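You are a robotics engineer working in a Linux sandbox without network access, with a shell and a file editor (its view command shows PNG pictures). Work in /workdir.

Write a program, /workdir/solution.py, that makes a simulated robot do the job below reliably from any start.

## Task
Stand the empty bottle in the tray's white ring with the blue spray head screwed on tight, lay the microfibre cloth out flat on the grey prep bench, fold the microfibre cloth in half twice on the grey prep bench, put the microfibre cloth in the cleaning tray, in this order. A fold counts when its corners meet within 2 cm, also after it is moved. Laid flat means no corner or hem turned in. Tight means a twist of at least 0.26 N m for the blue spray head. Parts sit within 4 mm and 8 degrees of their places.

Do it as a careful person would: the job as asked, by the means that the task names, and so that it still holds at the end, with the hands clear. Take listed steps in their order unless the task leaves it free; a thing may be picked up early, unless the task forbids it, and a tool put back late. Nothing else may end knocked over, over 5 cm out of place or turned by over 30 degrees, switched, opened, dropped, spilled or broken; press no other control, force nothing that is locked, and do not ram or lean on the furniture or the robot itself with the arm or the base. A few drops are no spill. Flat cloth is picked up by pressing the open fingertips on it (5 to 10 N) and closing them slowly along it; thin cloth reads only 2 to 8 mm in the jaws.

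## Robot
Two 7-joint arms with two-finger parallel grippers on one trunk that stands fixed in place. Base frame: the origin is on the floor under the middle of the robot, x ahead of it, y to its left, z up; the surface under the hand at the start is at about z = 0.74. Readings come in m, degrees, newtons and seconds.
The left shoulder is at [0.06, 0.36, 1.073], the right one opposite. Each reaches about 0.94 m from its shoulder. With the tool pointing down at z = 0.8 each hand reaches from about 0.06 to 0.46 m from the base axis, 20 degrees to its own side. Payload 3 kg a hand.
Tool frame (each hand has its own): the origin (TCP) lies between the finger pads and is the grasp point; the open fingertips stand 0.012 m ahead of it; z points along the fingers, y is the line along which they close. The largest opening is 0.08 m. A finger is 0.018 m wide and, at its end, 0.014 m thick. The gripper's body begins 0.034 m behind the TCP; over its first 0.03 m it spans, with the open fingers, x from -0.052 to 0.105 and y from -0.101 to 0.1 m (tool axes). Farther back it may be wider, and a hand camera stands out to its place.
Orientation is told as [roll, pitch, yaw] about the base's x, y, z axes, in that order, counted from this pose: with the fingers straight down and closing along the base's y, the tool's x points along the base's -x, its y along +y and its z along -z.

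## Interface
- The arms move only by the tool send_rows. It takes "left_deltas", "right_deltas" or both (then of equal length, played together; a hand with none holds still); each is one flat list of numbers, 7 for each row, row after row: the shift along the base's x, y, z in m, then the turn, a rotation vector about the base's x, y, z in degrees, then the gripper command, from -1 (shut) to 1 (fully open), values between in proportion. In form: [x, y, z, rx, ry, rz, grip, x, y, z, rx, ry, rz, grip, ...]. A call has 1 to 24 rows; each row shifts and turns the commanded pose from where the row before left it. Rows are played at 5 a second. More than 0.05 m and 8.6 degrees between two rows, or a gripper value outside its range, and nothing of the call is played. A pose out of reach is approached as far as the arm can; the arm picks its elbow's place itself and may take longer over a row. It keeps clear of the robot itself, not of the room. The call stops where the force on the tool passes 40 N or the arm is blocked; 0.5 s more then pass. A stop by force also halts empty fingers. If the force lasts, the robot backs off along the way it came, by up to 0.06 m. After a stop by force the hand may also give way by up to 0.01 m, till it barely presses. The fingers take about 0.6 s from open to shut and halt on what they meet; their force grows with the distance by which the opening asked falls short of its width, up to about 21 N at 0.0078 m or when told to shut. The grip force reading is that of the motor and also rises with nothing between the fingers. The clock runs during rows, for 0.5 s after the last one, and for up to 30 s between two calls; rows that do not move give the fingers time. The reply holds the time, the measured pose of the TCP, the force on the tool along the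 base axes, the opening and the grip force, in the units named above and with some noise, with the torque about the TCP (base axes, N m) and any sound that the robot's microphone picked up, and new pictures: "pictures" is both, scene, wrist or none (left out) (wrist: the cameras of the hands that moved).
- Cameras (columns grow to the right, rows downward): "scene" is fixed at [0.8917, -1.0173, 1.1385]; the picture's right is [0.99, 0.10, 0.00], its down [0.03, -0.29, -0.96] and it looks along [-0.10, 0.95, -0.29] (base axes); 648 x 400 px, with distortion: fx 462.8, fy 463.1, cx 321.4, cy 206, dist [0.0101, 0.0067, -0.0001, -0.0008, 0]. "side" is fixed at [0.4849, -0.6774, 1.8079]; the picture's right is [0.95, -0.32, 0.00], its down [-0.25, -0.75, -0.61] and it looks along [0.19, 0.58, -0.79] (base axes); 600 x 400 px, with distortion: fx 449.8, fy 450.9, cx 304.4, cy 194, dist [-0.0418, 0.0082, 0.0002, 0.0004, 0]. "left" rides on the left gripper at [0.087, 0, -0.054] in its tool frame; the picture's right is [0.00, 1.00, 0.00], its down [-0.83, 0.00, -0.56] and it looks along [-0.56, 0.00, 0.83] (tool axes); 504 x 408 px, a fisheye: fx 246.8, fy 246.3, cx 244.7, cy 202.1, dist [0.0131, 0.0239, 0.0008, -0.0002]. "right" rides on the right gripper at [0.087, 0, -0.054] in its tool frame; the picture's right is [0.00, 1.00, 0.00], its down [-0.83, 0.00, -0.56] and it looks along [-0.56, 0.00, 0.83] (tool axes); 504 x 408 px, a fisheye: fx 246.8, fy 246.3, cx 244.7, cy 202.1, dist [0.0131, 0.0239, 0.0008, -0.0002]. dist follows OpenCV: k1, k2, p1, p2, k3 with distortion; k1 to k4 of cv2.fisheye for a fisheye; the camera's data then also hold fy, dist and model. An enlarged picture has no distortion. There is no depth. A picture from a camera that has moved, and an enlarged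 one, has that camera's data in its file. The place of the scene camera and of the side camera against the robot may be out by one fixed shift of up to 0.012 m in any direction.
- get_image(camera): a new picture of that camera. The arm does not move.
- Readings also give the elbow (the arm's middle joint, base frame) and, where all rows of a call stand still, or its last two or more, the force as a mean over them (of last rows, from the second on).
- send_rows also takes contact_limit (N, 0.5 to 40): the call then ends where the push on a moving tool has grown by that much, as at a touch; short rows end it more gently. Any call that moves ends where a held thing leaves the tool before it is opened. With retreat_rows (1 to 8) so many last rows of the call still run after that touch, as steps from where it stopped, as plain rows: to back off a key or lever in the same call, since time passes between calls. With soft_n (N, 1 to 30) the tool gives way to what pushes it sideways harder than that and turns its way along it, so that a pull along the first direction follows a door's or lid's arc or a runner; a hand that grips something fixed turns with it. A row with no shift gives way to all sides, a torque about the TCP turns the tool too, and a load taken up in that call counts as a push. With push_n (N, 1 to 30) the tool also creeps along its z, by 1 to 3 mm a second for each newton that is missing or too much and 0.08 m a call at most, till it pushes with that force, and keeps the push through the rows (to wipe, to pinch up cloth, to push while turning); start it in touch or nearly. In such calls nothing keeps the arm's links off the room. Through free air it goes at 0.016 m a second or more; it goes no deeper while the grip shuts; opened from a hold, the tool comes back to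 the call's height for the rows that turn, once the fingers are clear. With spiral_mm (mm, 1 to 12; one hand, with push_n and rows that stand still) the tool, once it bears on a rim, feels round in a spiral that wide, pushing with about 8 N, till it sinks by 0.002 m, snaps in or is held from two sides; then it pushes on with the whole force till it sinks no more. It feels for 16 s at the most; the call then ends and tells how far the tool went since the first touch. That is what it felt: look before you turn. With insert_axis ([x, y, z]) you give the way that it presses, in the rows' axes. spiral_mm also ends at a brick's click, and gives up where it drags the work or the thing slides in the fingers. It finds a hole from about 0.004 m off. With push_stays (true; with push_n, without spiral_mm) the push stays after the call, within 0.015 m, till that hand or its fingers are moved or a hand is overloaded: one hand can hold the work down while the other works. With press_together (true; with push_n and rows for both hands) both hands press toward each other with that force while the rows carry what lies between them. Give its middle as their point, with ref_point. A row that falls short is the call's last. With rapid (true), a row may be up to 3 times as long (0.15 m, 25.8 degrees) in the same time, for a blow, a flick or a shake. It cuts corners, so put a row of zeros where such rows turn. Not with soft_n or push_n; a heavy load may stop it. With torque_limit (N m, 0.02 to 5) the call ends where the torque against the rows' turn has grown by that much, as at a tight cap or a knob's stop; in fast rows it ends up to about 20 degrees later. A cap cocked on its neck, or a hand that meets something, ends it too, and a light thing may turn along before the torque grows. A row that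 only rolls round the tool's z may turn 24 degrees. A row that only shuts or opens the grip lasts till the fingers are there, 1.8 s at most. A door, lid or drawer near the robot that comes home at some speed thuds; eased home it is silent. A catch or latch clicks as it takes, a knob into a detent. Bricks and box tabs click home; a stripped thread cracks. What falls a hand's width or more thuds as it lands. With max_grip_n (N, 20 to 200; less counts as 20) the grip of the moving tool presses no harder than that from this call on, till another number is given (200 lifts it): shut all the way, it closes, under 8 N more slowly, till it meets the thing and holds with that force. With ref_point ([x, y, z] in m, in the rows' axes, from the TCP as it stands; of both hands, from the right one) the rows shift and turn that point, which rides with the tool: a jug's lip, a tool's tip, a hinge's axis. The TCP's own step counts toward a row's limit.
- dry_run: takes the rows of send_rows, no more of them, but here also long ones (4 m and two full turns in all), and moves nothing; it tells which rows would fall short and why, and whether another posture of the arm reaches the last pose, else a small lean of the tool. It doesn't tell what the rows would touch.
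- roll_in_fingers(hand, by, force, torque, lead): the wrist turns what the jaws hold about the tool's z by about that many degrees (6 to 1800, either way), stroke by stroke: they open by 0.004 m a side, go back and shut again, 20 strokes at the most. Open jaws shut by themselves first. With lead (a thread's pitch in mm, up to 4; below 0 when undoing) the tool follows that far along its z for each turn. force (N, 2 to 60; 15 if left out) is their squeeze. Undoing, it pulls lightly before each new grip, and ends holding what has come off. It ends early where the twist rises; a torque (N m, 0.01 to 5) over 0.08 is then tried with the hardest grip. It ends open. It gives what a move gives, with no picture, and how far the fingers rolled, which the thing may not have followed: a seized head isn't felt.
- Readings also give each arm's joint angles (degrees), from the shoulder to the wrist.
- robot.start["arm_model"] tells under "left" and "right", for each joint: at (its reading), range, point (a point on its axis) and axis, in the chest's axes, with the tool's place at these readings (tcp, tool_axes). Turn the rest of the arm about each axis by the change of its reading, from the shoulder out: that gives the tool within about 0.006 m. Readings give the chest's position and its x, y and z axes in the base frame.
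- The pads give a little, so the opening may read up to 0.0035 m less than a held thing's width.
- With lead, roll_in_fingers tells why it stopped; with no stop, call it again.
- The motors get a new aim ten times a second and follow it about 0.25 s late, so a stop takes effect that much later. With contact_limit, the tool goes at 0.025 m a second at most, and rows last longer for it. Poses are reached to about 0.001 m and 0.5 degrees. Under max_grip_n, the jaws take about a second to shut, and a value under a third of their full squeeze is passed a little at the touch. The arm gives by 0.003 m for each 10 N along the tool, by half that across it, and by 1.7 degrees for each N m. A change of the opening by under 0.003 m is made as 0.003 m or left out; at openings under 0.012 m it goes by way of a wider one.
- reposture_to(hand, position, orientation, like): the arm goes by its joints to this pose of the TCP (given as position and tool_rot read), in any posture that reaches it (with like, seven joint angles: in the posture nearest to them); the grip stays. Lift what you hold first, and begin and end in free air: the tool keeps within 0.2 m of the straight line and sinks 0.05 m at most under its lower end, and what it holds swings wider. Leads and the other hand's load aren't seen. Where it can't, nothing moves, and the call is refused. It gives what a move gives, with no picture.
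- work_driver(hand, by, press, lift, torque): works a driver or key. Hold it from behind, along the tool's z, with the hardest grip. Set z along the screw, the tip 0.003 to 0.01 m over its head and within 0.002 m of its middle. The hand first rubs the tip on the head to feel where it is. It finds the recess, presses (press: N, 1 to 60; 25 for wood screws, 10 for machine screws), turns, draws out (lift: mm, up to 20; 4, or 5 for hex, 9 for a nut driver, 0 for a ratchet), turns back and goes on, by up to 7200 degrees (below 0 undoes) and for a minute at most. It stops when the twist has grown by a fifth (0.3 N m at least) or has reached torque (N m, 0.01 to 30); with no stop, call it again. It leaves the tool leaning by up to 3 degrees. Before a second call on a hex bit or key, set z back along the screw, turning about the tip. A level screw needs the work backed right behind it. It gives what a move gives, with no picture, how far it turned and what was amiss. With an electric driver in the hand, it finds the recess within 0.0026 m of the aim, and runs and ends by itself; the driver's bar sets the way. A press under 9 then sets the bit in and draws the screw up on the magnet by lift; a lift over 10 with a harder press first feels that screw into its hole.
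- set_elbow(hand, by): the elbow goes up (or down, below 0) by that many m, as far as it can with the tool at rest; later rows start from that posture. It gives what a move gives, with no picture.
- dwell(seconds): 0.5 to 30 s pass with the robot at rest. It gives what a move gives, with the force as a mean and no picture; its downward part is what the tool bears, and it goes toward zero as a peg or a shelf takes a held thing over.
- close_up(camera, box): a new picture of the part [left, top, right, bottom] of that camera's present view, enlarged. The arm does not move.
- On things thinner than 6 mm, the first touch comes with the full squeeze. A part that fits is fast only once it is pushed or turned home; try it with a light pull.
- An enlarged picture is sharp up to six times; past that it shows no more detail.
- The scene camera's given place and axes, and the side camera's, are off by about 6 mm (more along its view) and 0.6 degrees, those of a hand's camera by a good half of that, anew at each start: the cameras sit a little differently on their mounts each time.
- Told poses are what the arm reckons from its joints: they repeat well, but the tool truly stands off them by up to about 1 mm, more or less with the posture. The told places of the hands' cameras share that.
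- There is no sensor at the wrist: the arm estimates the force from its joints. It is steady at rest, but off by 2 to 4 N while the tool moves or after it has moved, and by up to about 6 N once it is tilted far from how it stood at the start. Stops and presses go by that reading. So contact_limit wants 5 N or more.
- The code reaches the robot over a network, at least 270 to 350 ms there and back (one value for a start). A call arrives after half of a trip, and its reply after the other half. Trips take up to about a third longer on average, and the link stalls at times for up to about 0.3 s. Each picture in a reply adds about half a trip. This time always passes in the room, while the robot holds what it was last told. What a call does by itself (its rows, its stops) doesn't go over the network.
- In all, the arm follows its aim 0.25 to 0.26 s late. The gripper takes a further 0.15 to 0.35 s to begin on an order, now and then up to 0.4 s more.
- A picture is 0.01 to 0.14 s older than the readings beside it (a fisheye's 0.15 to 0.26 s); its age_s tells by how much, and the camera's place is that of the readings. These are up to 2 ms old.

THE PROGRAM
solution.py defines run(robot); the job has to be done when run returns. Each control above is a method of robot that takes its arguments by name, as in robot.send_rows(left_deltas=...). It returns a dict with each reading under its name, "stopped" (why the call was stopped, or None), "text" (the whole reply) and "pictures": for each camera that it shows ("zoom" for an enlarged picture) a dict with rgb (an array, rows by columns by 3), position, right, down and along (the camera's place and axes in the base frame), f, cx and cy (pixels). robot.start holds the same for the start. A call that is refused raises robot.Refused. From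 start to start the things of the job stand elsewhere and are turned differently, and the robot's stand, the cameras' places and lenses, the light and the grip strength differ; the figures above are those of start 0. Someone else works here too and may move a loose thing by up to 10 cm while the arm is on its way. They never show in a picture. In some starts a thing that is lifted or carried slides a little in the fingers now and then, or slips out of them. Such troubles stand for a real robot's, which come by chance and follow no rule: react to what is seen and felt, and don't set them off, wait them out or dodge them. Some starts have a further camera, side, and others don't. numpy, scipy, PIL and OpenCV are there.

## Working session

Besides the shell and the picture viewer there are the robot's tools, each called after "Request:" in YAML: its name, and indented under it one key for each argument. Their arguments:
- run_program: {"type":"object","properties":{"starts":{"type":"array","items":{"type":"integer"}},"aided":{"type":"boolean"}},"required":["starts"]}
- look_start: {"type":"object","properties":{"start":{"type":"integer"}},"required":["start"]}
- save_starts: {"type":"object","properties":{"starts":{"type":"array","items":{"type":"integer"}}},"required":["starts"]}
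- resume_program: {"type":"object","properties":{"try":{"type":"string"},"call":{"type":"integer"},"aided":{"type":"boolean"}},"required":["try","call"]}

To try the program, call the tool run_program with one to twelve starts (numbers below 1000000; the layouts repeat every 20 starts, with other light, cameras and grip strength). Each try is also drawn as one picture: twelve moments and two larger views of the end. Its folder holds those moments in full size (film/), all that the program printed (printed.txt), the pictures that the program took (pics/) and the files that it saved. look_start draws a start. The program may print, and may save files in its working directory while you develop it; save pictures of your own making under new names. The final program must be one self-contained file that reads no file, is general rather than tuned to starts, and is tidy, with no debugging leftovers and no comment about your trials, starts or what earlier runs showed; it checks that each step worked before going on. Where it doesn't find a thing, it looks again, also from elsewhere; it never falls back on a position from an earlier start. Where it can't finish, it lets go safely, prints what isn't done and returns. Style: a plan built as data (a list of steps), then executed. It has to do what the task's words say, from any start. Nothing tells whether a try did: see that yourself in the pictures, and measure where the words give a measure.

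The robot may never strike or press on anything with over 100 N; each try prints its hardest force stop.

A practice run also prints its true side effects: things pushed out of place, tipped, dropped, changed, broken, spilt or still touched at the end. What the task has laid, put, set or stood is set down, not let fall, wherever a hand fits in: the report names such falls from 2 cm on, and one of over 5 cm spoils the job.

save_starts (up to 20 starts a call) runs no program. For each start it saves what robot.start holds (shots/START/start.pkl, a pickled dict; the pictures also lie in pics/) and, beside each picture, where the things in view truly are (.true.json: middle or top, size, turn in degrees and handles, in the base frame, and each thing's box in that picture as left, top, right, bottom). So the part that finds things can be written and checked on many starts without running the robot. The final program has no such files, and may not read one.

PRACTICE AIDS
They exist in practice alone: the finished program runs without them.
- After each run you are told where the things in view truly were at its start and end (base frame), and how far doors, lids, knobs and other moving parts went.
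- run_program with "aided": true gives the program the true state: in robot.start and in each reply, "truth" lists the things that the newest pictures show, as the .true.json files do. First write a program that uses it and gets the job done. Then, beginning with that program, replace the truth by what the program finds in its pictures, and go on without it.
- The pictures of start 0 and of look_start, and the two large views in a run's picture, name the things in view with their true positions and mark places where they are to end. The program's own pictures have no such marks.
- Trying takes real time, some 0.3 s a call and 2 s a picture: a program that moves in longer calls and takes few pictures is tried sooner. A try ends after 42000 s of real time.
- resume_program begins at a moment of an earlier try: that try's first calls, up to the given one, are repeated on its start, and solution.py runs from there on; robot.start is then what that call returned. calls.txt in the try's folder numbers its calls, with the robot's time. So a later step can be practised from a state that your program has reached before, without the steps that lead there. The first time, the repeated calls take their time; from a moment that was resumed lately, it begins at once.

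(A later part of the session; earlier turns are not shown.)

```bash
cd /workdir; cat src/d_bottle.py
```

```text
# ---------------------------------------------------------------- looking round

# Pairs of places from which the left and the right hand look over the bench, with their pitch and yaw.
OUTLOOKS = [(([0.42, 0.36, 1.15], 13, 0), ([0.48, -0.10, 1.15], 6, 0)),
            (([0.55, 0.22, 1.15], 6, -20), ([0.42, -0.28, 1.15], 13, 15)),
            (([0.52, 0.50, 1.13], 6, 0), ([0.56, 0.02, 1.12], 0, 20)),
            (([0.58, 0.34, 1.12], 10, -80), ([0.58, -0.24, 1.12], 0, 10))]


class Job:
    """The robot and what it has found out so far."""

    def __init__(self, robot):
        self.body = Body(robot)
        self.edge = self.tray = self.ring = None
        self.head = self.bottle = self.stand = None
        self.cloth = None
        self.lays_by_hem = 0
        self.carried = {}


def parked(job, hand):
    """Where a hand waits out of the other's way."""
    if hand == 'right':
        return To(np.array([0.43, -0.36, 1.08]), pointing_down(30), OPEN)
    return To(np.array([0.43, job.tray.middle[1] + 0.1 if job.tray else 0.48, 1.08]), pointing_down(-30), OPEN)


def travel_alone(job, **goals):
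    """As `Body.travel`, while a hand that has no goal and carries nothing makes room."""
    for hand in HANDS:
        job.body.raise_elbow(hand)
    job.body.travel(**{hand: goals.get(hand) or parked(job, hand) for hand in HANDS if hand in goals or hand not in job.carried})


def search(job, what, find):
    """Looks over the bench from one pair of places after another until `find` makes something of the pictures."""
    pictures = []
    for outlook in OUTLOOKS:
        job.body.travel(**{hand: To(np.array(place), tool_frame(0, pitch, yaw), OPEN)
                           for hand, (place, pitch, yaw) in zip(HANDS, outlook)})
        pictures = [job.body.picture(camera) for camera in job.body.cameras] + [p for p in pictures if p.fisheye]
        found = find(pictures)
        if all(item is not None for item in found):
            return found
    raise Trouble(f'{what} cannot be found')


def bench_edge_among(pictures):
    found = [edge for picture in pictures if picture.fisheye and (edge := bench_edge_in(picture))]
    return np.median(found) if found else None


def tray_among(pictures):
    return max(filter(None, (tray_in(picture) for picture in pictures if picture.fisheye)), key=lambda tray: tray.score, default=None)


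def see_tray(job):
    """Looks down on the tray, and on the bottle if that stands in it. Returns the picture."""
    for _ in range(3):
        near = job.tray.middle
        travel_alone(job, left=overlooking('left', near - [0.02, 0.03], 0.4, -80))
        picture = job.body.picture('left')
        job.tray = tray_in(picture) or search(job, 'the tray', lambda pictures: [tray_among(pictures)])[0]
        if distance(job.tray.middle, near) < 0.04:
            break
    else:
        raise Trouble('the tray does not stay in its place')
    if bottle := job.body.posts.get('bottle'):
        heads = [place[:2] for place, _ in heads_in(picture, bottle.top - 0.013) if distance(place[:2], job.tray.middle) < 0.17]
        if not heads:
            raise Trouble('the bottle does not stand in the tray')
        job.body.posts['bottle'] = bottle._replace(place=heads[0])
    return picture


def sight(job, hand, what, find, colour, near):
    """Finds a coloured thing near its last place with a hand's camera, and takes its outline from a close-up."""
    wide = job.body.picture(hand)
    found = [(distance(place[:2], near[:2]), place, outline) for place, outline in find(wide)]
    gap, place, outline = min(found, key=lambda item: item[0], default=(1.0, None, None))
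    close = job.body.picture(hand, wide.box_round(outline)) if gap < 0.14 else None
    outlines = blobs(colour(close.rgb), 2000, 11) if close else []
    if not outlines:
        raise Trouble(f'{what} is not where it was')
    return place, Sighting(close, outlines[0])


def sight_head(job, hand, near):
    return sight(job, hand, 'the spray head', lambda picture: heads_in(picture, near[2]), blue, near)


def see_head(job, hand, guess, height_doubt):
    """The pose of the head from one close-up, its lean being that of the guess."""
    place, sighting = sight_head(job, hand, guess)
    pose, left_over = fit_head([sighting], [*place[:2], *guess[2:5]], height_doubt, 0)
    if left_over > 0.003:
        raise Trouble('the spray head does not stand upright')
    return pose


def see_bottle(job, near, foot=BENCH, height_doubt=0.0005, colour=pale_yellow):
    """The place of the upright bottle's foot, from its label as the left hand sees it."""
    middle = foot + (LABEL_LOW + LABEL_HIGH) / 2
    place, sighting = sight(job, 'left', 'the bottle', lambda picture: labels_in(picture, middle, colour), colour, near)
    pose, left_over = fit_pose([sighting], label_misfit, [*place[:2], foot, 0, 0, 0], [0.02, 0.02, height_doubt, 0, 0, 0])
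    if left_over > 0.003:
        raise Trouble('the bottle does not stand upright')
    return pose[:3]


def sight_ring(job, near, within):
    wide = job.body.picture('left')
    middle = ring_in(wide, near, within)
    if middle is None:
        raise Trouble('the ring is not where it was')
    close = job.body.picture('left', wide.box_round(wide.pixels(circle(0.031, RING_TOP) + at(middle, 0))))
    return middle, Sighting(close, ring_rim(close, middle))


def fit_ring(sightings, middle, mount=None):
    pose, left_over = fit_pose(sightings, ring_misfit, [*middle, RING_TOP, 0, 0, 0], [0.02, 0.02, 0.0005, 0, 0, 0], mount)
    if left_over > 0.001:
        raise Trouble('the pictures of the ring disagree')
    return pose[:2]


def find_tray(job):
    """Views of the ring from three sides give both its place and the true seat of the left camera."""
    body = job.body
    job.edge, job.tray = search(job, 'the tray', lambda pictures: (bench_edge_among(pictures), tray_among(pictures)))
    body.shelf = job.edge + SHELF_FROM_EDGE
    middle = ring_in(see_tray(job), job.tray.middle, 0.2)
    if middle is None:
        raise Trouble('the ring is not to be seen')
    sightings = []
    for turn, z in ((-110, 1.02), (0, 0.87), (110, 0.95)):
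        body.travel(left=To(at(middle, z), pointing_down(middle_yaw('left', middle) + turn)))
        middle, sighting = sight_ring(job, middle, 0.14)
        sightings.append(sighting)
    job.ring = fit_ring(sightings, middle, body.mounts['left'])


def find_parts(job):
    """Views of the head from three sides give both its pose and the true seat of the right camera."""
    body = job.body
    head, bottle = search(job, 'the bottle or its head', lambda pictures: (
        agreed_place(pictures, lambda picture: heads_in(picture, HEAD_IN_STAND)), agreed_place(pictures, labels_in)))
    job.bottle = bottle[:2]
    on_bottle = distance(head[:2], job.bottle) < 0.04
    head, sightings = at(head, HEAD_ON_NECK if on_bottle else HEAD_IN_STAND), []
    for turn, z in ((-100, 1.04), (100, 0.98), (0, 1.0)):
        travel_alone(job, right=leaning('right', at(head, z), middle_yaw('right', head) + turn))
        place, sighting = sight_head(job, 'right', head)
        head = at(place, head[2])
        sightings.append(sighting)
    if job.head is None:
        job.head, left_over = fit_head(sightings, [*head, 0, 0], 0.001, 0, body.mounts['right'])
    else:
        job.head, left_over = fit_head(sightings, [*head, 0, 0], 0.008, 3)
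    if left_over > 0.001:
        raise Trouble('the pictures of the spray head disagree')
    if not on_bottle:
        note_stand(job)


def note_stand(job):
    job.stand = (job.head[:3] - 0.1 * pose_frame(job.head)[:, 2])[:2]
    job.body.posts['stand'] = Post(job.stand, STAND_RADIUS, STAND_TOP)


# ---------------------------------------------------------------- the bottle

SIDE_GRIP = frame_from(np.array([0.0, -1.0, -0.05]), UP)
SIDE_GRIP_HEIGHT = BENCH + 0.075
BOTTLE_WIDTHS, HEAD_WIDTHS = (0.040, 0.050), (0.016, 0.023)
TUBE_CLEAR = HEAD_ON_NECK + TUBE_LENGTH - 0.02
TIGHT, TIGHT_ENOUGH = 0.5, 0.36


def grip(job, hand, what, widths):
    job.body.move(**{hand: [To(opening=SHUT)]})
    job.carried[hand] = what
    check_grip(job, hand, widths)


def check_grip(job, hand, widths):
    if not widths[0] < job.body.width(hand) < widths[1]:
        raise Trouble(f'the {hand} hand has no proper hold of the {job.carried[hand]}')


def hold_bottle(job):
    """The left hand takes the bottle from the side and keeps it on the bench, within the right hand's reach."""
    body = job.body
    body.travel(left=To(at(job.bottle + [0, 0.2], CRUISE), pointing_down(-30), OPEN))
    body.move(left=[To(at(job.bottle + [0, 0.2], 0.93), SIDE_GRIP), wait(1)])
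    job.bottle = see_bottle(job, job.bottle)[:2]
    gap = 0.11
    for _ in range(6):
        place = at(job.bottle + [0, gap], SIDE_GRIP_HEIGHT)
        back = max(place[1], body.aim('left')[0][1])
        body.move(left=[To([place[0], back, body.aim('left')[0][2]]), To(place), wait(1)], step=0.03)
        before, job.bottle = job.bottle, see_bottle(job, job.bottle)[:2]
        stayed = distance(before, job.bottle) < 0.008
        if stayed and gap < 0.1:
            break
        gap = 0.06 if stayed else 0.11
    else:
        raise Trouble('the bottle does not stay in its place')
    body.move(left=[To(at(job.bottle + [0, 0.002], SIDE_GRIP_HEIGHT)), wait(1)], step=0.015)
    grip(job, 'left', 'bottle', BOTTLE_WIDTHS)
    offset = job.bottle - SHOULDER['right']
    shift = np.array([min(np.sqrt(max(0.73 ** 2 - offset[1] ** 2, 0.4 ** 2)) - offset[0], body.shelf - 0.07 - job.bottle[0]), 0, 0])
    if shift[0] < -0.015:
        here = body.aim('left')[0]
        body.move(left=[To(here + 0.008 * UP, rows=2), To(here + shift + 0.008 * UP), To(here + shift, rows=3), wait(1)],
                  step=0.02)
        check_grip(job, 'left', BOTTLE_WIDTHS)
        job.bottle = job.bottle + shift[:2]


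def take_head(job, hand):
    """Grips the standing head from above by its flat sides, after a last look from close by."""
    body = job.body

    def grasp(rise, yaw):
        lean = turned([*job.head[3:5], 0])
        return To(job.head[:3] + rise * lean[:, 2], lean @ pointing_down(nearest_turn(job.head[5], yaw, 180)))

    for _ in range(4):
        body.travel(**{hand: grasp(0.05, middle_yaw(hand, job.head))._replace(opening=OPEN)})
        before, job.head = job.head, see_head(job, hand, job.head, 0.003)
        if distance(before[:2], job.head[:2]) < 0.004 and abs(nearest_turn(before[5] - job.head[5], 0)) < 8:
            break
    else:
        raise Trouble('the spray head does not stay in its place')
    body.move(step=0.014, **{hand: [grasp(0.04, body.yaw(hand))._replace(opening=0.05), grasp(0, body.yaw(hand)), wait(1)]})
    grip(job, hand, 'spray head', HEAD_WIDTHS)


def head_in_hand(job, own_axes):
    """The pose of the held head as the right hand's camera shows it, counted from the tool in these axes."""
    body = job.body
    check_grip(job, 'right', HEAD_WIDTHS)
    place, frame = body.place('right'), body.frame('right') @ own_axes
    wide = body.picture('right').counted_from(place, frame)
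    close = body.picture('right', wide.box_round(wide.pixels(HEAD_HULL))).counted_from(place, frame)
    outlines = blobs(blue(close.rgb), 2000, 11)
    if not outlines:
        raise Trouble('the spray head is not in the hand')
    sighting = Sighting(close, np.concatenate([outlines[0], head_front(close)]))
    return fit_pose([sighting], head_misfit, np.zeros(6), [0.004, 0.001, 0.004, 0, 5, 1])[0]


def lower_to_touch(job, hand, place, force):
    """Goes slowly to a place; tells whether something was met on the way."""
    stop = job.body.move(**{hand: To(place)}, step=0.005, contact_limit=force, may_stop=True)
    if stop and 'force' not in stop:
        raise Trouble(stop)
    return bool(stop)


def set_head_on_neck(job):
    """Draws the head out of its stand and feeds its dip tube into the neck, allowing for a slide in the fingers."""
    body = job.body
    if distance(job.head[:2], job.bottle) < 0.04:
        take_head(job, 'right')
        return
    take_head(job, 'right')
    note_stand(job)
    own_axes, frame = np.round(body.frame('right').T @ pose_frame(job.head)), pointing_down(body.yaw('right'))
    as_gripped = head_in_hand(job, own_axes)
    body.move(right=[To(at(job.stand, job.head[2] + 0.02), frame, step=0.01), To(at(job.stand, TUBE_CLEAR)),
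                     To(at(job.bottle, TUBE_CLEAR)), wait(1)], step=0.03)
    slide = head_in_hand(job, own_axes) - as_gripped
    if np.linalg.norm(slide[:3]) < 0.0025 and abs(slide[4]) < 3.5:
        slide = np.zeros(6)
    for lean in slide[4] + np.array([0, 2.5, -2.5, 5, -5]):
        righting = turned(frame @ own_axes @ [0, -lean, 0])
        offset = -righting @ frame @ own_axes @ (slide[:3] * [1, 0, 1])
        body.move(right=[To(at(body.place('right'), TUBE_CLEAR + offset[2])),
                         To(at(job.bottle, TUBE_CLEAR) + offset, righting @ frame), wait(1)], step=0.03)
        lower_to_touch(job, 'right', at(job.bottle, HEAD_ON_NECK - 0.012) + offset, 7)
        check_grip(job, 'right', HEAD_WIDTHS)
        if body.place('right')[2] - offset[2] < HEAD_ON_NECK + 0.025:
            break
    else:
        raise Trouble('the dip tube does not go into the neck')
    job.head[:5] = *job.bottle, body.place('right')[2] - offset[2], 0, 0
    if lean or offset.any() or job.head[2] > HEAD_ON_NECK + 0.011:
        body.move(right=[To(opening=0.05, rows=5), To(body.place('right') + 0.05 * UP)], step=0.015)
        take_head(job, 'right')


def twist(job):
    """The torque between the head and the bottle, as both arms feel it."""
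    return (job.body.readings['right_torque'][2] - job.body.readings['left_torque'][2]) / 2


def turn_head(job, by, **options):
    frame = job.body.aim('right')[1]
    return job.body.move(right=[To(frame=turned([0, 0, by * part]) @ frame) for part in (0.5, 1)], turn=15, **options)


def cinch(job, idle_twist):
    """Turns on in small steps until the twist is well over what is asked, or a grip gives. Returns the greatest."""
    width, greatest = job.body.width('right'), 0.0
    for _ in range(8):
        job.body.move(right=[To(frame=turned([0, 0, -4]) @ job.body.aim('right')[1])])
        greatest = max(greatest, twist(job) - idle_twist)
        if greatest > TIGHT or job.body.width('right') > width + 0.0008:
            break
    return greatest


def grip_half_a_turn_back(job):
    body = job.body
    place = at(job.bottle, np.clip(body.place('right')[2], HEAD_SCREWED, HEAD_ON_NECK))
    body.move(right=[To(opening=0.045, rows=4), To(place + 0.04 * UP, rows=2), wait(2),
                     To(frame=pointing_down(body.yaw('right') + 180)), wait(3), To(place, rows=4), wait(2)], turn=20)
    grip(job, 'right', 'spray head', HEAD_WIDTHS)


def screw_head_tight(job):
    body = job.body
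    last_yaw, idle_twists = middle_yaw('right', job.bottle) - 90, []
    for _ in range(9):
        check_grip(job, 'left', BOTTLE_WIDTHS)
        check_grip(job, 'right', HEAD_WIDTHS)
        if body.yaw('right') < last_yaw + 20:
            grip_half_a_turn_back(job)
        stop = turn_head(job, last_yaw - body.yaw('right'), push_n=4, torque_limit=0.3, may_stop=True)
        if not stop:
            idle_twists.append(twist(job))
        elif 'torque' not in stop:
            raise Trouble(stop)
        elif body.place('right')[2] > HEAD_SCREWED + 0.0045:
            turn_head(job, 40, push_n=4, may_stop=True)
        elif cinch(job, np.mean(idle_twists or [0.0])) > TIGHT_ENOUGH:
            break
    else:
        raise Trouble('the spray head does not come tight')
    yaw = body.yaw('right')
    job.head = np.array([*job.bottle, HEAD_SCREWED, 0, 0, yaw])
    body.move(right=[To(frame=pointing_down(yaw + 3)), To(opening=OPEN, rows=5), To(job.head[:3] + 0.07 * UP)], step=0.03)
    del job.carried['right']
    release_bottle(job)


def release_bottle(job):
    """Once the right hand has made room, the left one opens, backs away and turns to point down again."""
    body = job.body
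    body.travel(right=parked(job, 'right'))
    place = body.place('left')
    job.carried.pop('left', None)
    body.move(left=[To(opening=OPEN, rows=6), To(place + [0, 0.04, 0], step=0.015), To(place + [0, 0.11, 0]),
                    To(at(place + [0, 0.15, 0], CRUISE)), To(frame=pointing_down(-45))])


def stand_in_ring(job):
    """The left hand carries the bottle by its head, sights the ring once more and feels the foot into it."""
    body = job.body
    near, job.head = job.head, None
    if near is None:
        near, = search(job, 'the bottle', lambda pictures: [agreed_place(pictures, lambda one: heads_in(one, HEAD_SCREWED))])
    body.travel(left=To(at(near, CRUISE), pointing_down(-30), OPEN))
    job.head = see_head(job, 'left', [*near[:2], HEAD_SCREWED, 0, 0], 0.003)
    take_head(job, 'left')
    start, job.head = body.place('left'), None
    tall, rise = HEAD_SCREWED - BENCH, TRAY_RIM + 0.012 - BENCH
    body.move(left=[To(start + rise * UP, step=0.01), To(at(job.ring + [0, -0.08], start[2] + rise), pointing_down(0)),
                    wait(2)], step=0.03)
    check_grip(job, 'left', HEAD_WIDTHS)
    middle, sighting = sight_ring(job, job.ring, 0.14)
    job.ring = fit_ring([sighting], middle)
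    foot = see_bottle(job, body.place('left'), body.place('left')[2] - tall, 0.005, yellow)
    righting = np.degrees(np.cross(unit(body.place('left') - foot - LABEL_LOW * UP), UP))
    frame = turned(righting * (np.linalg.norm(righting) > 1.5)) @ body.aim('left')[1]
    tall = body.place('left')[2] - foot[2]
    level, seated = TRAY_RIM + 0.012 + tall, BENCH + 0.004 + tall
    for nudge in [(0, 0)] + [size * way for size in (0.004, 0.008) for way in DIRECTIONS[::9]]:
        body.move(left=[To(at(body.place('left'), level)), To(at(job.ring + nudge, level), frame), wait(1)], step=0.02)
        lower_to_touch(job, 'left', at(job.ring + nudge, seated - 0.012), 6)
        check_grip(job, 'left', HEAD_WIDTHS)
        if body.place('left')[2] < seated + 0.01:
            break
    else:
        raise Trouble('the bottle does not go into the ring')
    body.move(left=[To(opening=0.05, rows=5), To(at(body.place('left'), CRUISE), opening=OPEN), wait(1)], step=0.015)
    del job.carried['left']
    job.head = see_head(job, 'left', [*job.ring, HEAD_SCREWED + 0.004, 0, 0], 0.003)
    if distance(job.head[:2], job.ring) > 0.008 or job.head[2] > HEAD_SCREWED + 0.012:
        raise Trouble('the bottle does not stand in the ring')
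    body.posts['bottle'] = Post(job.ring, 0.04, job.head[2] + 0.013)
    see_tray(job)
```

```bash
cd /workdir; cat src/e_cloth.py
```

```text
# ---------------------------------------------------------------- handling cloth

# How a piece of cloth is pinched: how far inside its edge, how wide the fingers start, the height of the tool,
# the push in newtons, the tilt that lets the outer finger down to the bench beside the edge, and a yaw to prefer.
Pinch = namedtuple('Pinch', 'inset opening height push tilt yaw', defaults=(None,))
# Where it is pinched: a tip of its outline, the offset from there along the edge, and the way out over that edge.
Hold = namedtuple('Hold', 'tip offset outward')
TIP_PINCH = Pinch(0.013, 0.044, 0.757, 6, 3)
DEEP_PINCH = Pinch(0.034, 0.05, 0.757, 7, 0)
HEM_PINCH = Pinch(0.008, 0.04, 0.757, 6, 3)
EDGE_PINCH = Pinch(0.012, 0.046, 0.757, 8, 10, -180)
SPINE_PINCH = Pinch(0.015, 0.06, 0.762, 8, 5)
HEAP_PINCH = Pinch(0.0, 0.06, 0.785, 6, 0)
LOOK_HEIGHT = 0.87
CORNER_INSET = 0.012
FOLD_AT, FOLD_SHORT, FOLD_SHIFT, FOLD_END = 0.03, -0.001, 0.01, 0.01
REFOLD_AT, REFOLD_SHORT, REFOLD_SHIFT, REFOLD_TILT = 0.07, 0.0, 0.007, 25
STOW_HEIGHT, STOW_TILT = 0.82, 30
ABREAST = {'left': -90, 'right': 90}


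def see_cloth(job, near, height=0.36):
    """Looks down on the cloth until the whole of it is in view."""
    for attempt in range(4):
        hand = 'left' if near[1] > -0.06 else 'right'
        yaw = -90 if hand == 'left' else 90
        travel_alone(job, **{hand: overlooking(hand, near, height, yaw if attempt % 2 == 0 else yaw / 4)})
        job.cloth = cloth_in(job.body.picture(hand), near, 0.32)
        if job.cloth and job.cloth.whole:
            return job.cloth
        near, height = (job.cloth or find_cloth(job)).middle, 0.42
    raise Trouble('the cloth cannot be seen as a whole')


def find_cloth(job):
    def largest(pictures):
        found = [cloth_in(picture, np.array([0.55, 0.1]), np.array([0.4, 0.62])) for picture in pictures if picture.fisheye]
        return [max(filter(None, found), key=lambda cloth: cloth.spread, default=None)]

    return search(job, 'the cloth', largest)[0]


def tray_side(job):
    """The y at which the tray begins."""
    return job.tray.middle[1] - TRAY_HALF @ np.abs(job.tray.along[::-1])


def outside_tray(job, places):
    """How far these places lie outside the tray's rim."""
    along = job.tray.along
    return (np.abs((places - job.tray.middle) @ np.stack([along, leftward(along)], 1)) - TRAY_HALF).max(-1)


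def has_room(job, hand, place, outward, pinch):
    """Whether both fingers come down on the bench or on the tray's floor, and within the hand's own part of the bench."""
    fingers = place[:2] + np.outer([-1, 1], outward) * (pinch.opening / 2 + 0.014)
    rim = outside_tray(job, fingers)
    return (place[0] > job.edge + 0.01 and (rim.min() > 0 or rim.max() < -0.025)
            and (hand == 'left' or place[1] < tray_side(job) - 0.075))


def pinch_pose(job, hand, hold, pinch):
    """The pose in which a hand can pinch there, its fingers closing across the edge; None if there is none.

    The wrist leans along the edge where the place is far off, or where the other hand holds the cloth close by.
    """
    outward = hold.outward
    place = at(hold.tip + hold.offset + outward * (TIPS_AHEAD * np.sin(np.radians(pinch.tilt)) - pinch.inset), pinch.height)
    handy = yaw_closing_along(hand, place, outward) if pinch.yaw is None else nearest_turn(bearing(outward) + 90, pinch.yaw, 180)
    excess, way = beyond_reach(hand, place + WRIST_BEHIND_TOOL * (UP + at(outward, 0) * np.sin(np.radians(pinch.tilt))))
    neighbours = [job.body.place(other)[:2] - place[:2] for other in job.carried
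                  if other != hand and distance(job.body.place(other)[:2], place[:2]) < 0.26]
    sideways = leftward(outward) * np.sign(leftward(outward) @ (neighbours + [way])[0] or 1)
    lean = max(np.degrees(excess / WRIST_BEHIND_TOOL / max(0.3, sideways @ way)), 14 * len(neighbours))
    if lean > 18 or excess < -0.04 or not has_room(job, hand, place, outward, pinch):
        return None
    place[2] += 0.03 * np.sin(np.radians(pinch.tilt)) + 0.008 * np.sin(np.radians(lean))
    for yaw in (handy, handy - 180, handy + 180):
        frame = turned(at(-leftward(sideways) * lean + leftward(outward) * pinch.tilt, 0)) @ pointing_down(yaw)
        if abs(yaw - middle_yaw(hand, place)) < 150 and job.body.clearance(place, frame) > 0.015:
            return To(place, frame)
    return None


def pinch_poses(job, holds, pinch):
    poses = {hand: pinch_pose(job, hand, hold, pinch) for hand, hold in holds.items()}
    if not all(poses.values()):
        raise Trouble('the cloth lies where a hand cannot take it')
    return poses


def can_pinch(job, holds, pinch):
    return all(pinch_pose(job, hand, hold, pinch) for hand, hold in holds.items())


def hover(job, holds, pinch):
    travel_alone(job, **{hand: To(at(pose.place, LOOK_HEIGHT), pose.frame, OPEN)
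                         for hand, pose in pinch_poses(job, holds, pinch).items()})


def close_on_cloth(job, holds, pinch):
    """Presses the open fingertips on the cloth and shuts them slowly."""
    body = job.body
    body.move(step=0.03, **{hand: [To(pose.place + 0.07 * UP, pose.frame, pinch.opening), To(pose.place + 0.012 * UP), wait(1),
                                   To(pose.place, rows=3), wait(1)] for hand, pose in pinch_poses(job, holds, pinch).items()})
    settling, sink = wait(10 if pinch is HEAP_PINCH else 2), 0.002 * UP * (pinch.tilt > 3)
    job.carried.update(dict.fromkeys(holds, 'cloth'))
    if body.move(push_n=pinch.push, may_stop=True,
                 **{hand: [settling, To(body.aim(hand)[0] - sink, opening=SHUT, rows=5, ramp=True), wait(2)] for hand in holds}):
        body.move(**{hand: To(opening=SHUT, rows=4) for hand in holds})


def cloth_round(picture, near, within):
    if not (part := cloth_in(picture, near, within)):
        raise Trouble('the cloth is not where it was')
    return part


def tip_in(picture, near, within=0.045):
    """The tip of the outline that is most like a corner at this place."""
    tips = [tip for tip in cloth_round(picture, near, within + 0.05).tips if distance(tip.place, near) < within]
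    if not tips:
        raise Trouble('the cloth is not where it was')
    return min(tips, key=lambda tip: distance(tip.place, near) + max(tip.angle, 100) / 2000).place


def corner_in(picture, hold):
    """The corner of a hold as this picture shows it: by its tip where the hold is close to that, else by its edges."""
    length = np.linalg.norm(hold.offset)
    if length < 0.04:
        return tip_in(picture, hold.tip)
    return cloth_round(picture, hold.tip + hold.offset / 2, length / 2 + 0.05).corner_of(hold)


def pinch_cloth(job, holds, pinch):
    """Pinches the cloth with one hand or both, after a look from close by. A hand that misses takes more cloth next time.

    Returns the holds as they were found to be.
    """
    body, holds, missing = job.body, dict(holds), list(holds)
    wider = pinch._replace(inset=pinch.inset + 0.005, opening=pinch.opening + 0.006, tilt=max(pinch.tilt, 5))
    for pinch in (pinch, wider, DEEP_PINCH._replace(height=pinch.height, yaw=pinch.yaw)):
        hover(job, {hand: holds[hand] for hand in missing}, pinch)
        for hand in missing:
            holds[hand] = holds[hand]._replace(tip=corner_in(body.picture(hand), holds[hand]))
        close_on_cloth(job, {hand: holds[hand] for hand in missing}, pinch)
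        missing = [hand for hand in missing if body.width(hand) < 0.001]
        if not missing:
            return holds
        body.move(**{hand: To(body.place(hand) + 0.02 * UP) for hand in missing})
    raise Trouble('the cloth does not come between the fingers')


def check_cloth_held(job):
    for hand in job.carried:
        if job.body.width(hand) < 0.001:
            raise Trouble(f'the {hand} hand has no hold of the cloth')


def release_cloth(job, hands, opening=0.03):
    """Opens the fingers a little, draws them straight back and rises."""
    backs = {hand: job.body.aim(hand)[0] - 0.03 * job.body.aim(hand)[1][:, 2] for hand in hands}
    job.body.move(**{hand: [To(opening=opening, rows=4), To(back), To(back + 0.08 * UP)] for hand, back in backs.items()})
    for hand in hands:
        job.carried.pop(hand, None)


def abreast(x, y, z, span, yaws=ABREAST, splay=0, **details):
    """Waypoints for both hands side by side, a span apart, with the wrists splayed by an angle."""
    return [tilted(leaning(hand, at([x, y] + OWN_SIDE[hand] * span / 2, z), yaws[hand], **details), OWN_SIDE[hand], splay)
            for hand in HANDS]


def move_both(job, pairs, step):
    job.body.move(left=[pair[0] for pair in pairs], right=[pair[1] for pair in pairs], step=step)
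    check_cloth_held(job)


def laying_place(job):
    """The middle of the near hem of the cloth laid out between the stand and the tray."""
    y = min(job.stand[1] + 0.275, tray_side(job) - 0.172)
    return np.array([max(job.edge + 0.025, 0.37), y])


# ---------------------------------------------------------------- laying the cloth flat

def is_flat(cloth):
    return (cloth.depth > CLOTH_LENGTH - 0.011 and cloth.breadth > CLOTH_WIDTH - 0.008 and cloth.spread > 0.95
            and np.linalg.norm(cloth.corners - cloth.box, axis=1).max() < 0.012)


def corner_holds(cloth, far, inset):
    """How both hands take the near or the far hem of the spread cloth, this far from its corners."""
    corners = cloth.corners[2:] if far else cloth.corners[:2]
    across = unit(corners[0] - corners[1])
    outward = leftward(across) * (-1 if far else 1)
    return {hand: Hold(corner, -side * across * inset, outward) for hand, corner, side in zip(HANDS, corners, (1, -1))}


def can_take_abreast(job, holds):
    """Whether both hands can pinch there with their cameras to the outside."""
    return can_pinch(job, holds, TIP_PINCH) and all(abs(yaw_of(hand, *pose[:2]) - ABREAST[hand]) < 50
                                                    for hand, pose in pinch_poses(job, holds, TIP_PINCH).items())


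def best_hem(job, cloth):
    """The holds on the short hem whose corners lie most open, if the cloth is spread well enough to have one."""
    if cloth.spread < 0.6 or cloth.depth < cloth.breadth or abs(bearing(cloth.away)) > 40:
        return None
    choices = []
    for far in (False, True):
        holds = corner_holds(cloth, far, CORNER_INSET)
        tips = [cloth.tip_near(hold.tip, 0.01) for hold in holds.values()]
        span = distance(holds['left'].tip, holds['right'].tip)
        if all(tips) and 0.2 < span < 0.275 and can_take_abreast(job, holds):
            flaw = sum(max(abs(tip.angle - 92) - 12, 0) for tip in tips) + 1000 * max(CLOTH_WIDTH - 0.008 - span, 0)
            choices.append((flaw + 5 * far, far, holds))
    return min(choices)[2] if choices else None


def lay_down(job, span):
    """Lets the cloth hang from two corners of a short hem and draws it out over the bench."""
    x, y = laying_place(job)
    far = x + CLOTH_LENGTH - 0.023
    slack = min(distance(job.body.place('left'), job.body.place('right')), span)
    move_both(job, [abreast(x - 0.05, y, 1.11, slack), [wait(1)] * 2], step=0.05)
    if job.body.move(contact_limit=8, may_stop=True, **dict(zip(HANDS, abreast(x - 0.05, y, 1.11, span)))):
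        span = slack
    move_both(job, [abreast(x - 0.05, y, 1.085, span), abreast(x - 0.01, y, 1.045, span, step=0.03),
                    abreast(far - 0.07, y, 0.81, span), abreast(far, y, 0.768, span, step=0.03)], step=0.04)
    release_cloth(job, HANDS, 0.025)
    return see_cloth(job, np.array([x + CLOTH_LENGTH / 2, y]))


def lay_by_hem(job, holds):
    body = job.body
    pinch_cloth(job, holds, TIP_PINCH)
    span = min(distance(body.place('left'), body.place('right')) - 0.004, CLOTH_WIDTH - 0.036)
    x, y = laying_place(job)
    middle = (body.place('left') + body.place('right')) / 2
    inward = np.sign(x + CLOTH_LENGTH / 2 - middle[0])
    move_both(job, [[To(body.place(hand) + [0.02 * inward, 0, 0.05], rows=2) for hand in HANDS],
                    abreast(middle[0] + 0.08 * inward, (middle[1] + y) / 2, 1.0, span)], step=0.05)
    return lay_down(job, span)


def tip_hold(job, hand, tips):
    """How a hand takes the first of these tips that it can get at: along its middle line, or as near to that as there is room."""
    for tip in tips:
        for turn in (0, 20, -20, 40, -40):
            outward = heading(bearing(tip.outward) + turn)
            holds = {hand: Hold(tip.place, (outward - tip.outward) * TIP_PINCH.inset, outward)}
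            if can_pinch(job, holds, TIP_PINCH):
                return holds
    return None


def take_tip(job, hand, tips):
    holds = tip_hold(job, hand, tips)
    if not holds:
        raise Trouble('no corner of the cloth can be taken')
    pinch_cloth(job, holds, TIP_PINCH)


def fetch_cloth(job, cloth):
    """The left hand takes the cloth by its middle and brings it to where the right one can get at it."""
    body = job.body
    inner = sorted(((place + cloth.middle) / 2 for place in cloth.outline[::40]), key=lambda place: distance(place, cloth.middle))
    choices = ({'left': Hold(place, np.zeros(2), heading(angle))} for place in [cloth.middle] + inner for angle in (90, 0, 45, -45))
    if not (holds := next((holds for holds in choices if can_pinch(job, holds, HEAP_PINCH)), None)):
        raise Trouble('the cloth lies where no hand can take it')
    hover(job, holds, HEAP_PINCH)
    close_on_cloth(job, holds, HEAP_PINCH)
    here, (x, y), yaw = body.place('left'), laying_place(job), body.yaw('left')
    path = [at(here, 0.9), (here[0], (3 * here[1] + y) / 4, 1.05), (x + 0.06, y, 1.05), (x + 0.06, y - 0.12, 0.79)]
    body.move(left=[leaning('left', np.array(place), yaw) for place in path], step=0.04)
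    release_cloth(job, ['left'], 0.04)
    return see_cloth(job, np.array([x + 0.06, y - 0.03]))


def trail_from_right_hand(job):
    """Hangs the cloth from the right hand and trails it out, which shows the corner farthest from the one held."""
    body = job.body
    x, y = min(max(job.edge + 0.13, 0.38), job.stand[0] - 0.11), job.stand[1] - 0.26
    here = body.place('right')
    yaw = nearest_turn(0, body.yaw('right'), 180)
    path = [(here[0], here[1], 0.81), (x, (2 * here[1] + y + 0.58) / 3, 1.03), (x, y + 0.58, 1.19)]
    travel_alone(job)
    body.move(right=[leaning('right', np.array(place), yaw) for place in path] + [wait(3)], step=0.05)
    path = [(x, y + 0.57, 1.165), (x, y + 0.47, 1.115), (x, y + 0.14, 0.82), (x, y, 0.775)]
    body.move(right=[leaning('right', np.array(place), yaw) for place in path], step=0.04)
    check_cloth_held(job)
    spot = np.array([x + 0.03, y + 0.3])
    travel_alone(job, left=overlooking('left', spot, 0.36, -20))
    job.cloth = cloth_in(body.picture('left'), spot, 0.3)
    if not job.cloth:
        raise Trouble('the cloth is not to be seen')
    held = body.place('right')[:2]
    return sorted((tip for tip in job.cloth.tips if distance(tip.place, held) > 0.15), key=lambda tip: -distance(tip.place, held))


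def find_diagonal(job, tips):
    """Takes one tip after another in the right hand until the opposite corner shows, and takes that in the left."""
    for attempt in range(9):
        if tips:
            take_tip(job, 'right', tips)
        fresh, tips = bool(tips), trail_from_right_hand(job)
        reach = distance(tips[0].place, job.body.place('right')[:2]) if tips else 0
        if reach > (0.36 if fresh else 0.325) and tip_hold(job, 'left', tips[:1]):
            return take_tip(job, 'left', tips[:1])
        if tip_hold(job, 'right', tips) and (reach < 0.28 or not fresh):
            release_cloth(job, ['right'])
            tips = tips[attempt % 3 // 2:] + tips
        else:
            tips = []
    raise Trouble('the cloth does not hang open')


def lay_doubled(job):
    """Draws the diagonal between the hands taut and lays the cloth down doubled on it, its free corners pointing away."""
    body = job.body
    yaws = {hand: nearest_turn(0, body.yaw(hand), 180) for hand in HANDS}
    start = (body.place('left') + body.place('right')) / 2
    span = min(distance(body.place('left'), body.place('right')), 0.36)
    x = min(max(job.edge + 0.04, 0.35), job.stand[0] - 0.225)
    middle = np.array([x + 0.045, min(job.stand[1] + 0.19, tray_side(job) - 0.24)])
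    line = unit([max(0.09, 0.43 - x), 0.37])

    def over_ends(ahead, z):
        return [leaning(hand, at(middle + line * side * span / 2 + [ahead, 0], z), yaws[hand]) for hand, side in zip(HANDS, (1, -1))]

    move_both(job, [[To(at(body.place(hand), 0.82)) for hand in HANDS], abreast(start[0], (start[1] + middle[1]) / 2, 1.0, span, yaws),
                    over_ends(0.21, 1.0), [wait(1)] * 2], step=0.05)
    span = 0.4
    body.move(contact_limit=7, may_stop=True, **dict(zip(HANDS, over_ends(0.21, 1.0))))
    span = distance(body.place('left'), body.place('right')) - 0.012
    move_both(job, [over_ends(0.2, 0.96), over_ends(0.07, 0.825), over_ends(0, 0.77)], step=0.035)
    return {hand: body.place(hand)[:2] for hand in HANDS}


def take_short_hem(job, ends):
    """Of the doubled cloth, one hand keeps an end and the other takes the free corner that lies a short hem from it."""
    body = job.body
    release_cloth(job, ['right'])
    spot = (ends['left'] + ends['right']) / 2 + [0.1, -0.04]
    travel_alone(job, right=overlooking('right', spot, 0.38, 30))
    job.cloth = cloth_round(body.picture('right'), spot, 0.3)
    for keeper, taker in (HANDS, HANDS[::-1]):
        peaks = [tip for tip in job.cloth.tips if tip.wide_angle < 125 and (tip.place - ends[keeper]) @ leftward(unit(ends['right'] - ends['left'])) > 0.08
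                 and 0.16 < distance(tip.place, ends[keeper]) < min(0.255, distance(tip.place, ends[taker]))]
        if tip_hold(job, taker, peaks):
            break
    else:
        raise Trouble('no corner of the doubled cloth lies free')
    if keeper not in job.carried:
        release_cloth(job, [taker])
        outward = unit(ends[keeper] - job.cloth.outline.mean(0))
        take_tip(job, keeper, [Tip(ends[keeper] + 0.02 * outward, outward, 90, 90)])
    aside = leaning(keeper, at(body.place(keeper), 0.795), bearing(peaks[0].place - ends[keeper]))
    body.move(**{keeper: [To(aside.place), tilted(aside, OWN_SIDE[keeper], 22)]})
    take_tip(job, taker, peaks)


def open_out(job, cloth):
    """From a heap to a short hem in both hands, by way of a diagonal, and from there flat on the bench."""
    body = job.body
    tips = sorted(cloth.tips, key=lambda tip: distance(tip.place, laying_place(job)) + tip.angle / 1500)
    if not tip_hold(job, 'right', tips):
        return fetch_cloth(job, cloth)
    find_diagonal(job, tips)
    take_short_hem(job, lay_doubled(job))
    x, y = laying_place(job)
    span = np.clip(distance(body.place('left'), body.place('right')), 0.19, 0.21)
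    move_both(job, [[To(at(body.place(hand), 0.83), body.aim(hand)[1]) for hand in HANDS],
                    abreast(x + 0.05, y, 1.0, span, splay=18)], step=0.05)
    return lay_down(job, CLOTH_WIDTH - 0.026)


def lay_flat(job):
    """Lays the cloth by a hem where it shows one; where it shows none, or that keeps failing, opens it out afresh."""
    cloth = see_cloth(job, (job.cloth or find_cloth(job)).middle)
    for _ in range(8):
        near_hem = cloth.corners[:2].mean(0)
        if is_flat(cloth) and distance(near_hem, laying_place(job)) < 0.06 and abs(bearing(cloth.away)) < 12:
            job.lays_by_hem = 0
            return
        holds = best_hem(job, cloth) if job.lays_by_hem < 3 else None
        job.lays_by_hem = job.lays_by_hem + 1 if holds else 0
        cloth = lay_by_hem(job, holds) if holds else open_out(job, cloth)
    raise Trouble('the cloth does not come to lie flat')


# ---------------------------------------------------------------- folding and stowing

def arc(hand, start, end, yaw, rise, stations):
    """Waypoints along the way from start to end, given as (share of the way, share of the rise, extra height)."""
    return [leaning(hand, at(start + (end - start) * way, 0.757 + share * rise + extra), yaw)
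            for way, share, extra in stations]


def is_folded(cloth, depth, breadth):
    return abs(cloth.depth - depth) < 0.03 and abs(cloth.breadth - breadth) < 0.03


def fold_once(job):
    """Both hands carry the near hem over to the far one, whose corners are sighted again from the top of the arc."""
    body, cloth = job.body, job.cloth
    pinch_cloth(job, corner_holds(cloth, False, FOLD_AT), HEM_PINCH)
    starts = {hand: body.tips(hand)[:2] for hand in HANDS}
    yaws = {hand: body.yaw(hand) for hand in HANDS}
    far = dict(zip(HANDS, cloth.corners[2:]))
    rise = 0.135 - HEM_PINCH.inset
    body.move(step=0.035, **{hand: arc(hand, starts[hand], starts[hand] + cloth.away * (CLOTH_LENGTH - 0.05), yaws[hand], rise,
                                       ((0.08, 0, 0.035), (0.3, 0.8, 0), (0.5, 1, 0))) + [wait(1)] for hand in HANDS})
    check_cloth_held(job)
    far = {hand: tip_in(body.picture(hand), far[hand] - 0.015 * cloth.away) for hand in HANDS}
    middle, across = (far['left'] + far['right']) / 2, unit(far['left'] - far['right'])
    away = -leftward(across)
    half_span = (starts['left'] - starts['right']) @ across / 2 + 0.001
    paths = {}
    for hand, side in zip(HANDS, (1, -1)):
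        overhang = CLOTH_LENGTH - (far[hand] - starts[hand]) @ away
        end = middle - away * (overhang + FOLD_SHORT) + across * (side * half_span - FOLD_SHIFT)
        paths[hand] = arc(hand, starts[hand], end, nearest_turn(bearing(across), yaws[hand], 180), rise,
                          ((0.7, 0.8, 0), (0.92, 0, 0.025 + FOLD_END), (1, 0, FOLD_END))) + [wait(1)]
    body.move(step=0.035, **paths)
    check_cloth_held(job)
    release_cloth(job, HANDS, 0.025)
    if not is_folded(see_cloth(job, middle - away * CLOTH_LENGTH / 4, 0.3), CLOTH_LENGTH / 2, CLOTH_WIDTH):
        raise Trouble('the corners of the first fold do not meet')


def end_holds(cloth):
    """Where the doubled cloth's left end is to be pinched, and the place across from that on its right end."""
    holds = [Hold(cloth.corners[2], -cloth.away * REFOLD_AT, cloth.across), Hold(cloth.corners[3], -cloth.away * REFOLD_AT, -cloth.across)]
    return [hold._replace(tip=cloth.corner_of(hold)) for hold in holds]


def lift_left_end(job, hold, pinch):
    """Pinches the left end of the doubled cloth and lifts it half way over. If a layer stays behind, lays it back."""
    body, across = job.body, hold.outward
    corner = pinch_cloth(job, {'left': hold}, pinch)['left'].tip
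    start = body.tips('left')[:2]
    path = arc('left', start, start - across * (CLOTH_WIDTH - 0.05), body.yaw('left'), 0.102,
               ((0, 0, 0.008), (0.08, 0, 0.032), (0.3, 0.85, 0), (0.5, 1, 0)))
    body.move(left=path[1:] + [wait(1)], step=0.03)
    picture = body.picture('left')
    spot = corner + 0.012 * (leftward(across) - across)
    if body.width('left') > 0.001 and yellow(Chart(picture, spot - 0.005, spot + 0.005, BENCH, 0.001).rgb).mean() < 0.3:
        return start, corner, picture
    body.move(left=path[-2::-1], step=0.03, may_stop=True)
    release_cloth(job, ['left'], 0.04)
    return None


def fold_again(job):
    """The left hand carries the left end over to the right one, which is sighted again from the top of the arc."""
    body, cloth = job.body, job.cloth
    for deeper in (0, 0.004, 0.008):
        left_end, right_end = end_holds(cloth)
        if lifted := lift_left_end(job, left_end, EDGE_PINCH._replace(inset=EDGE_PINCH.inset + deeper)):
            break
        cloth = see_cloth(job, cloth.middle, 0.3)
    else:
        raise Trouble('the lower layer does not come between the fingers')
    start, left_corner, picture = lifted
    across, away = cloth.across, cloth.away
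    corner = corner_in(picture, right_end._replace(tip=right_end.tip + 0.01 * across))
    overhang = (left_corner - right_end.tip - start + corner) @ across
    end = corner - away * (REFOLD_AT - REFOLD_SHIFT) + across * (overhang + REFOLD_SHORT)
    path = arc('left', start, end, body.yaw('left'), 0.102, ((0.7, 0.85, 0), (0.92, 0, 0.042), (1, 0, 0.018 + REFOLD_TILT / 5000)))
    body.move(left=[tilted(goal, -across, REFOLD_TILT * share) for goal, share in zip(path, (0.5, 1, 1))] + [wait(1)], step=0.03)
    check_cloth_held(job)
    release_cloth(job, ['left'], 0.04)
    if not is_folded(see_cloth(job, corner - away * CLOTH_LENGTH / 4 + across * CLOTH_WIDTH / 4, 0.28), CLOTH_LENGTH / 2, CLOTH_WIDTH / 2):
        raise Trouble('the corners of the second fold do not meet')


def slide_beside_tray(job):
    """Presses on the folded cloth with the open fingers and slides it along the bench until it is level with its place."""
    body, cloth = job.body, job.cloth
    along = job.tray.along
    yaw = nearest_turn(bearing(cloth.across), -90, 180)
    start = cloth.middle - 0.015 * cloth.across
    end = start + along * ((job.tray.middle - start) @ along - 0.022)
    travel_alone(job, left=leaning('left', at(start, 0.82), yaw, opening=OPEN))
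    body.move(left=[To(at(start, 0.775)), To(at(start, 0.764), rows=2), wait(2),
                    To(at(end, 0.764), pointing_down(nearest_turn(bearing(along) + 90, yaw, 180))), wait(2), To(at(end, 0.83))], step=0.02)
    see_cloth(job, end, 0.28)


def draw_into_tray(job):
    """The left hand draws the folded cloth by its spine over the bench and the rim, and lays it beside the bottle."""
    body, cloth = job.body, job.cloth
    along, across = job.tray.along, leftward(job.tray.along)
    pinch_cloth(job, {'left': Hold(cloth.box[0], cloth.away * cloth.depth / 2, cloth.across)}, SPINE_PINCH)
    start = body.place('left')[:2]
    end = job.tray.middle - along * 0.022 + across * 0.066
    yaw = nearest_turn(bearing(along), body.yaw('left'), 180)
    path = [(start + 0.005 * cloth.across, body.place('left')[2] + 0.008, 0), (end - across * 0.243, 0.775, 0),
            (end - across * 0.198, STOW_HEIGHT, 1), (end - across * 0.045, STOW_HEIGHT, 1), (end - across * 0.015, 0.79, 0.3), (end, 0.772, 0)]
    body.move(left=[tilted(leaning('left', at(place, z), yaw), -across, STOW_TILT * share) for place, z, share in path] + [wait(1)], step=0.03)
    check_cloth_held(job)
    release_cloth(job, ['left'], 0.04)


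def stow_cloth(job):
    see_tray(job)
    slide_beside_tray(job)
    draw_into_tray(job)
    job.cloth = cloth_round(see_tray(job), job.tray.middle, 0.3)
    if not is_folded(job.cloth, CLOTH_LENGTH / 2 + 0.01, CLOTH_WIDTH / 2 + 0.01):
        raise Trouble('the cloth has come undone')
    if outside_tray(job, job.cloth.outline).max() > 0.003:
        raise Trouble('the cloth hangs over the rim of the tray')
```

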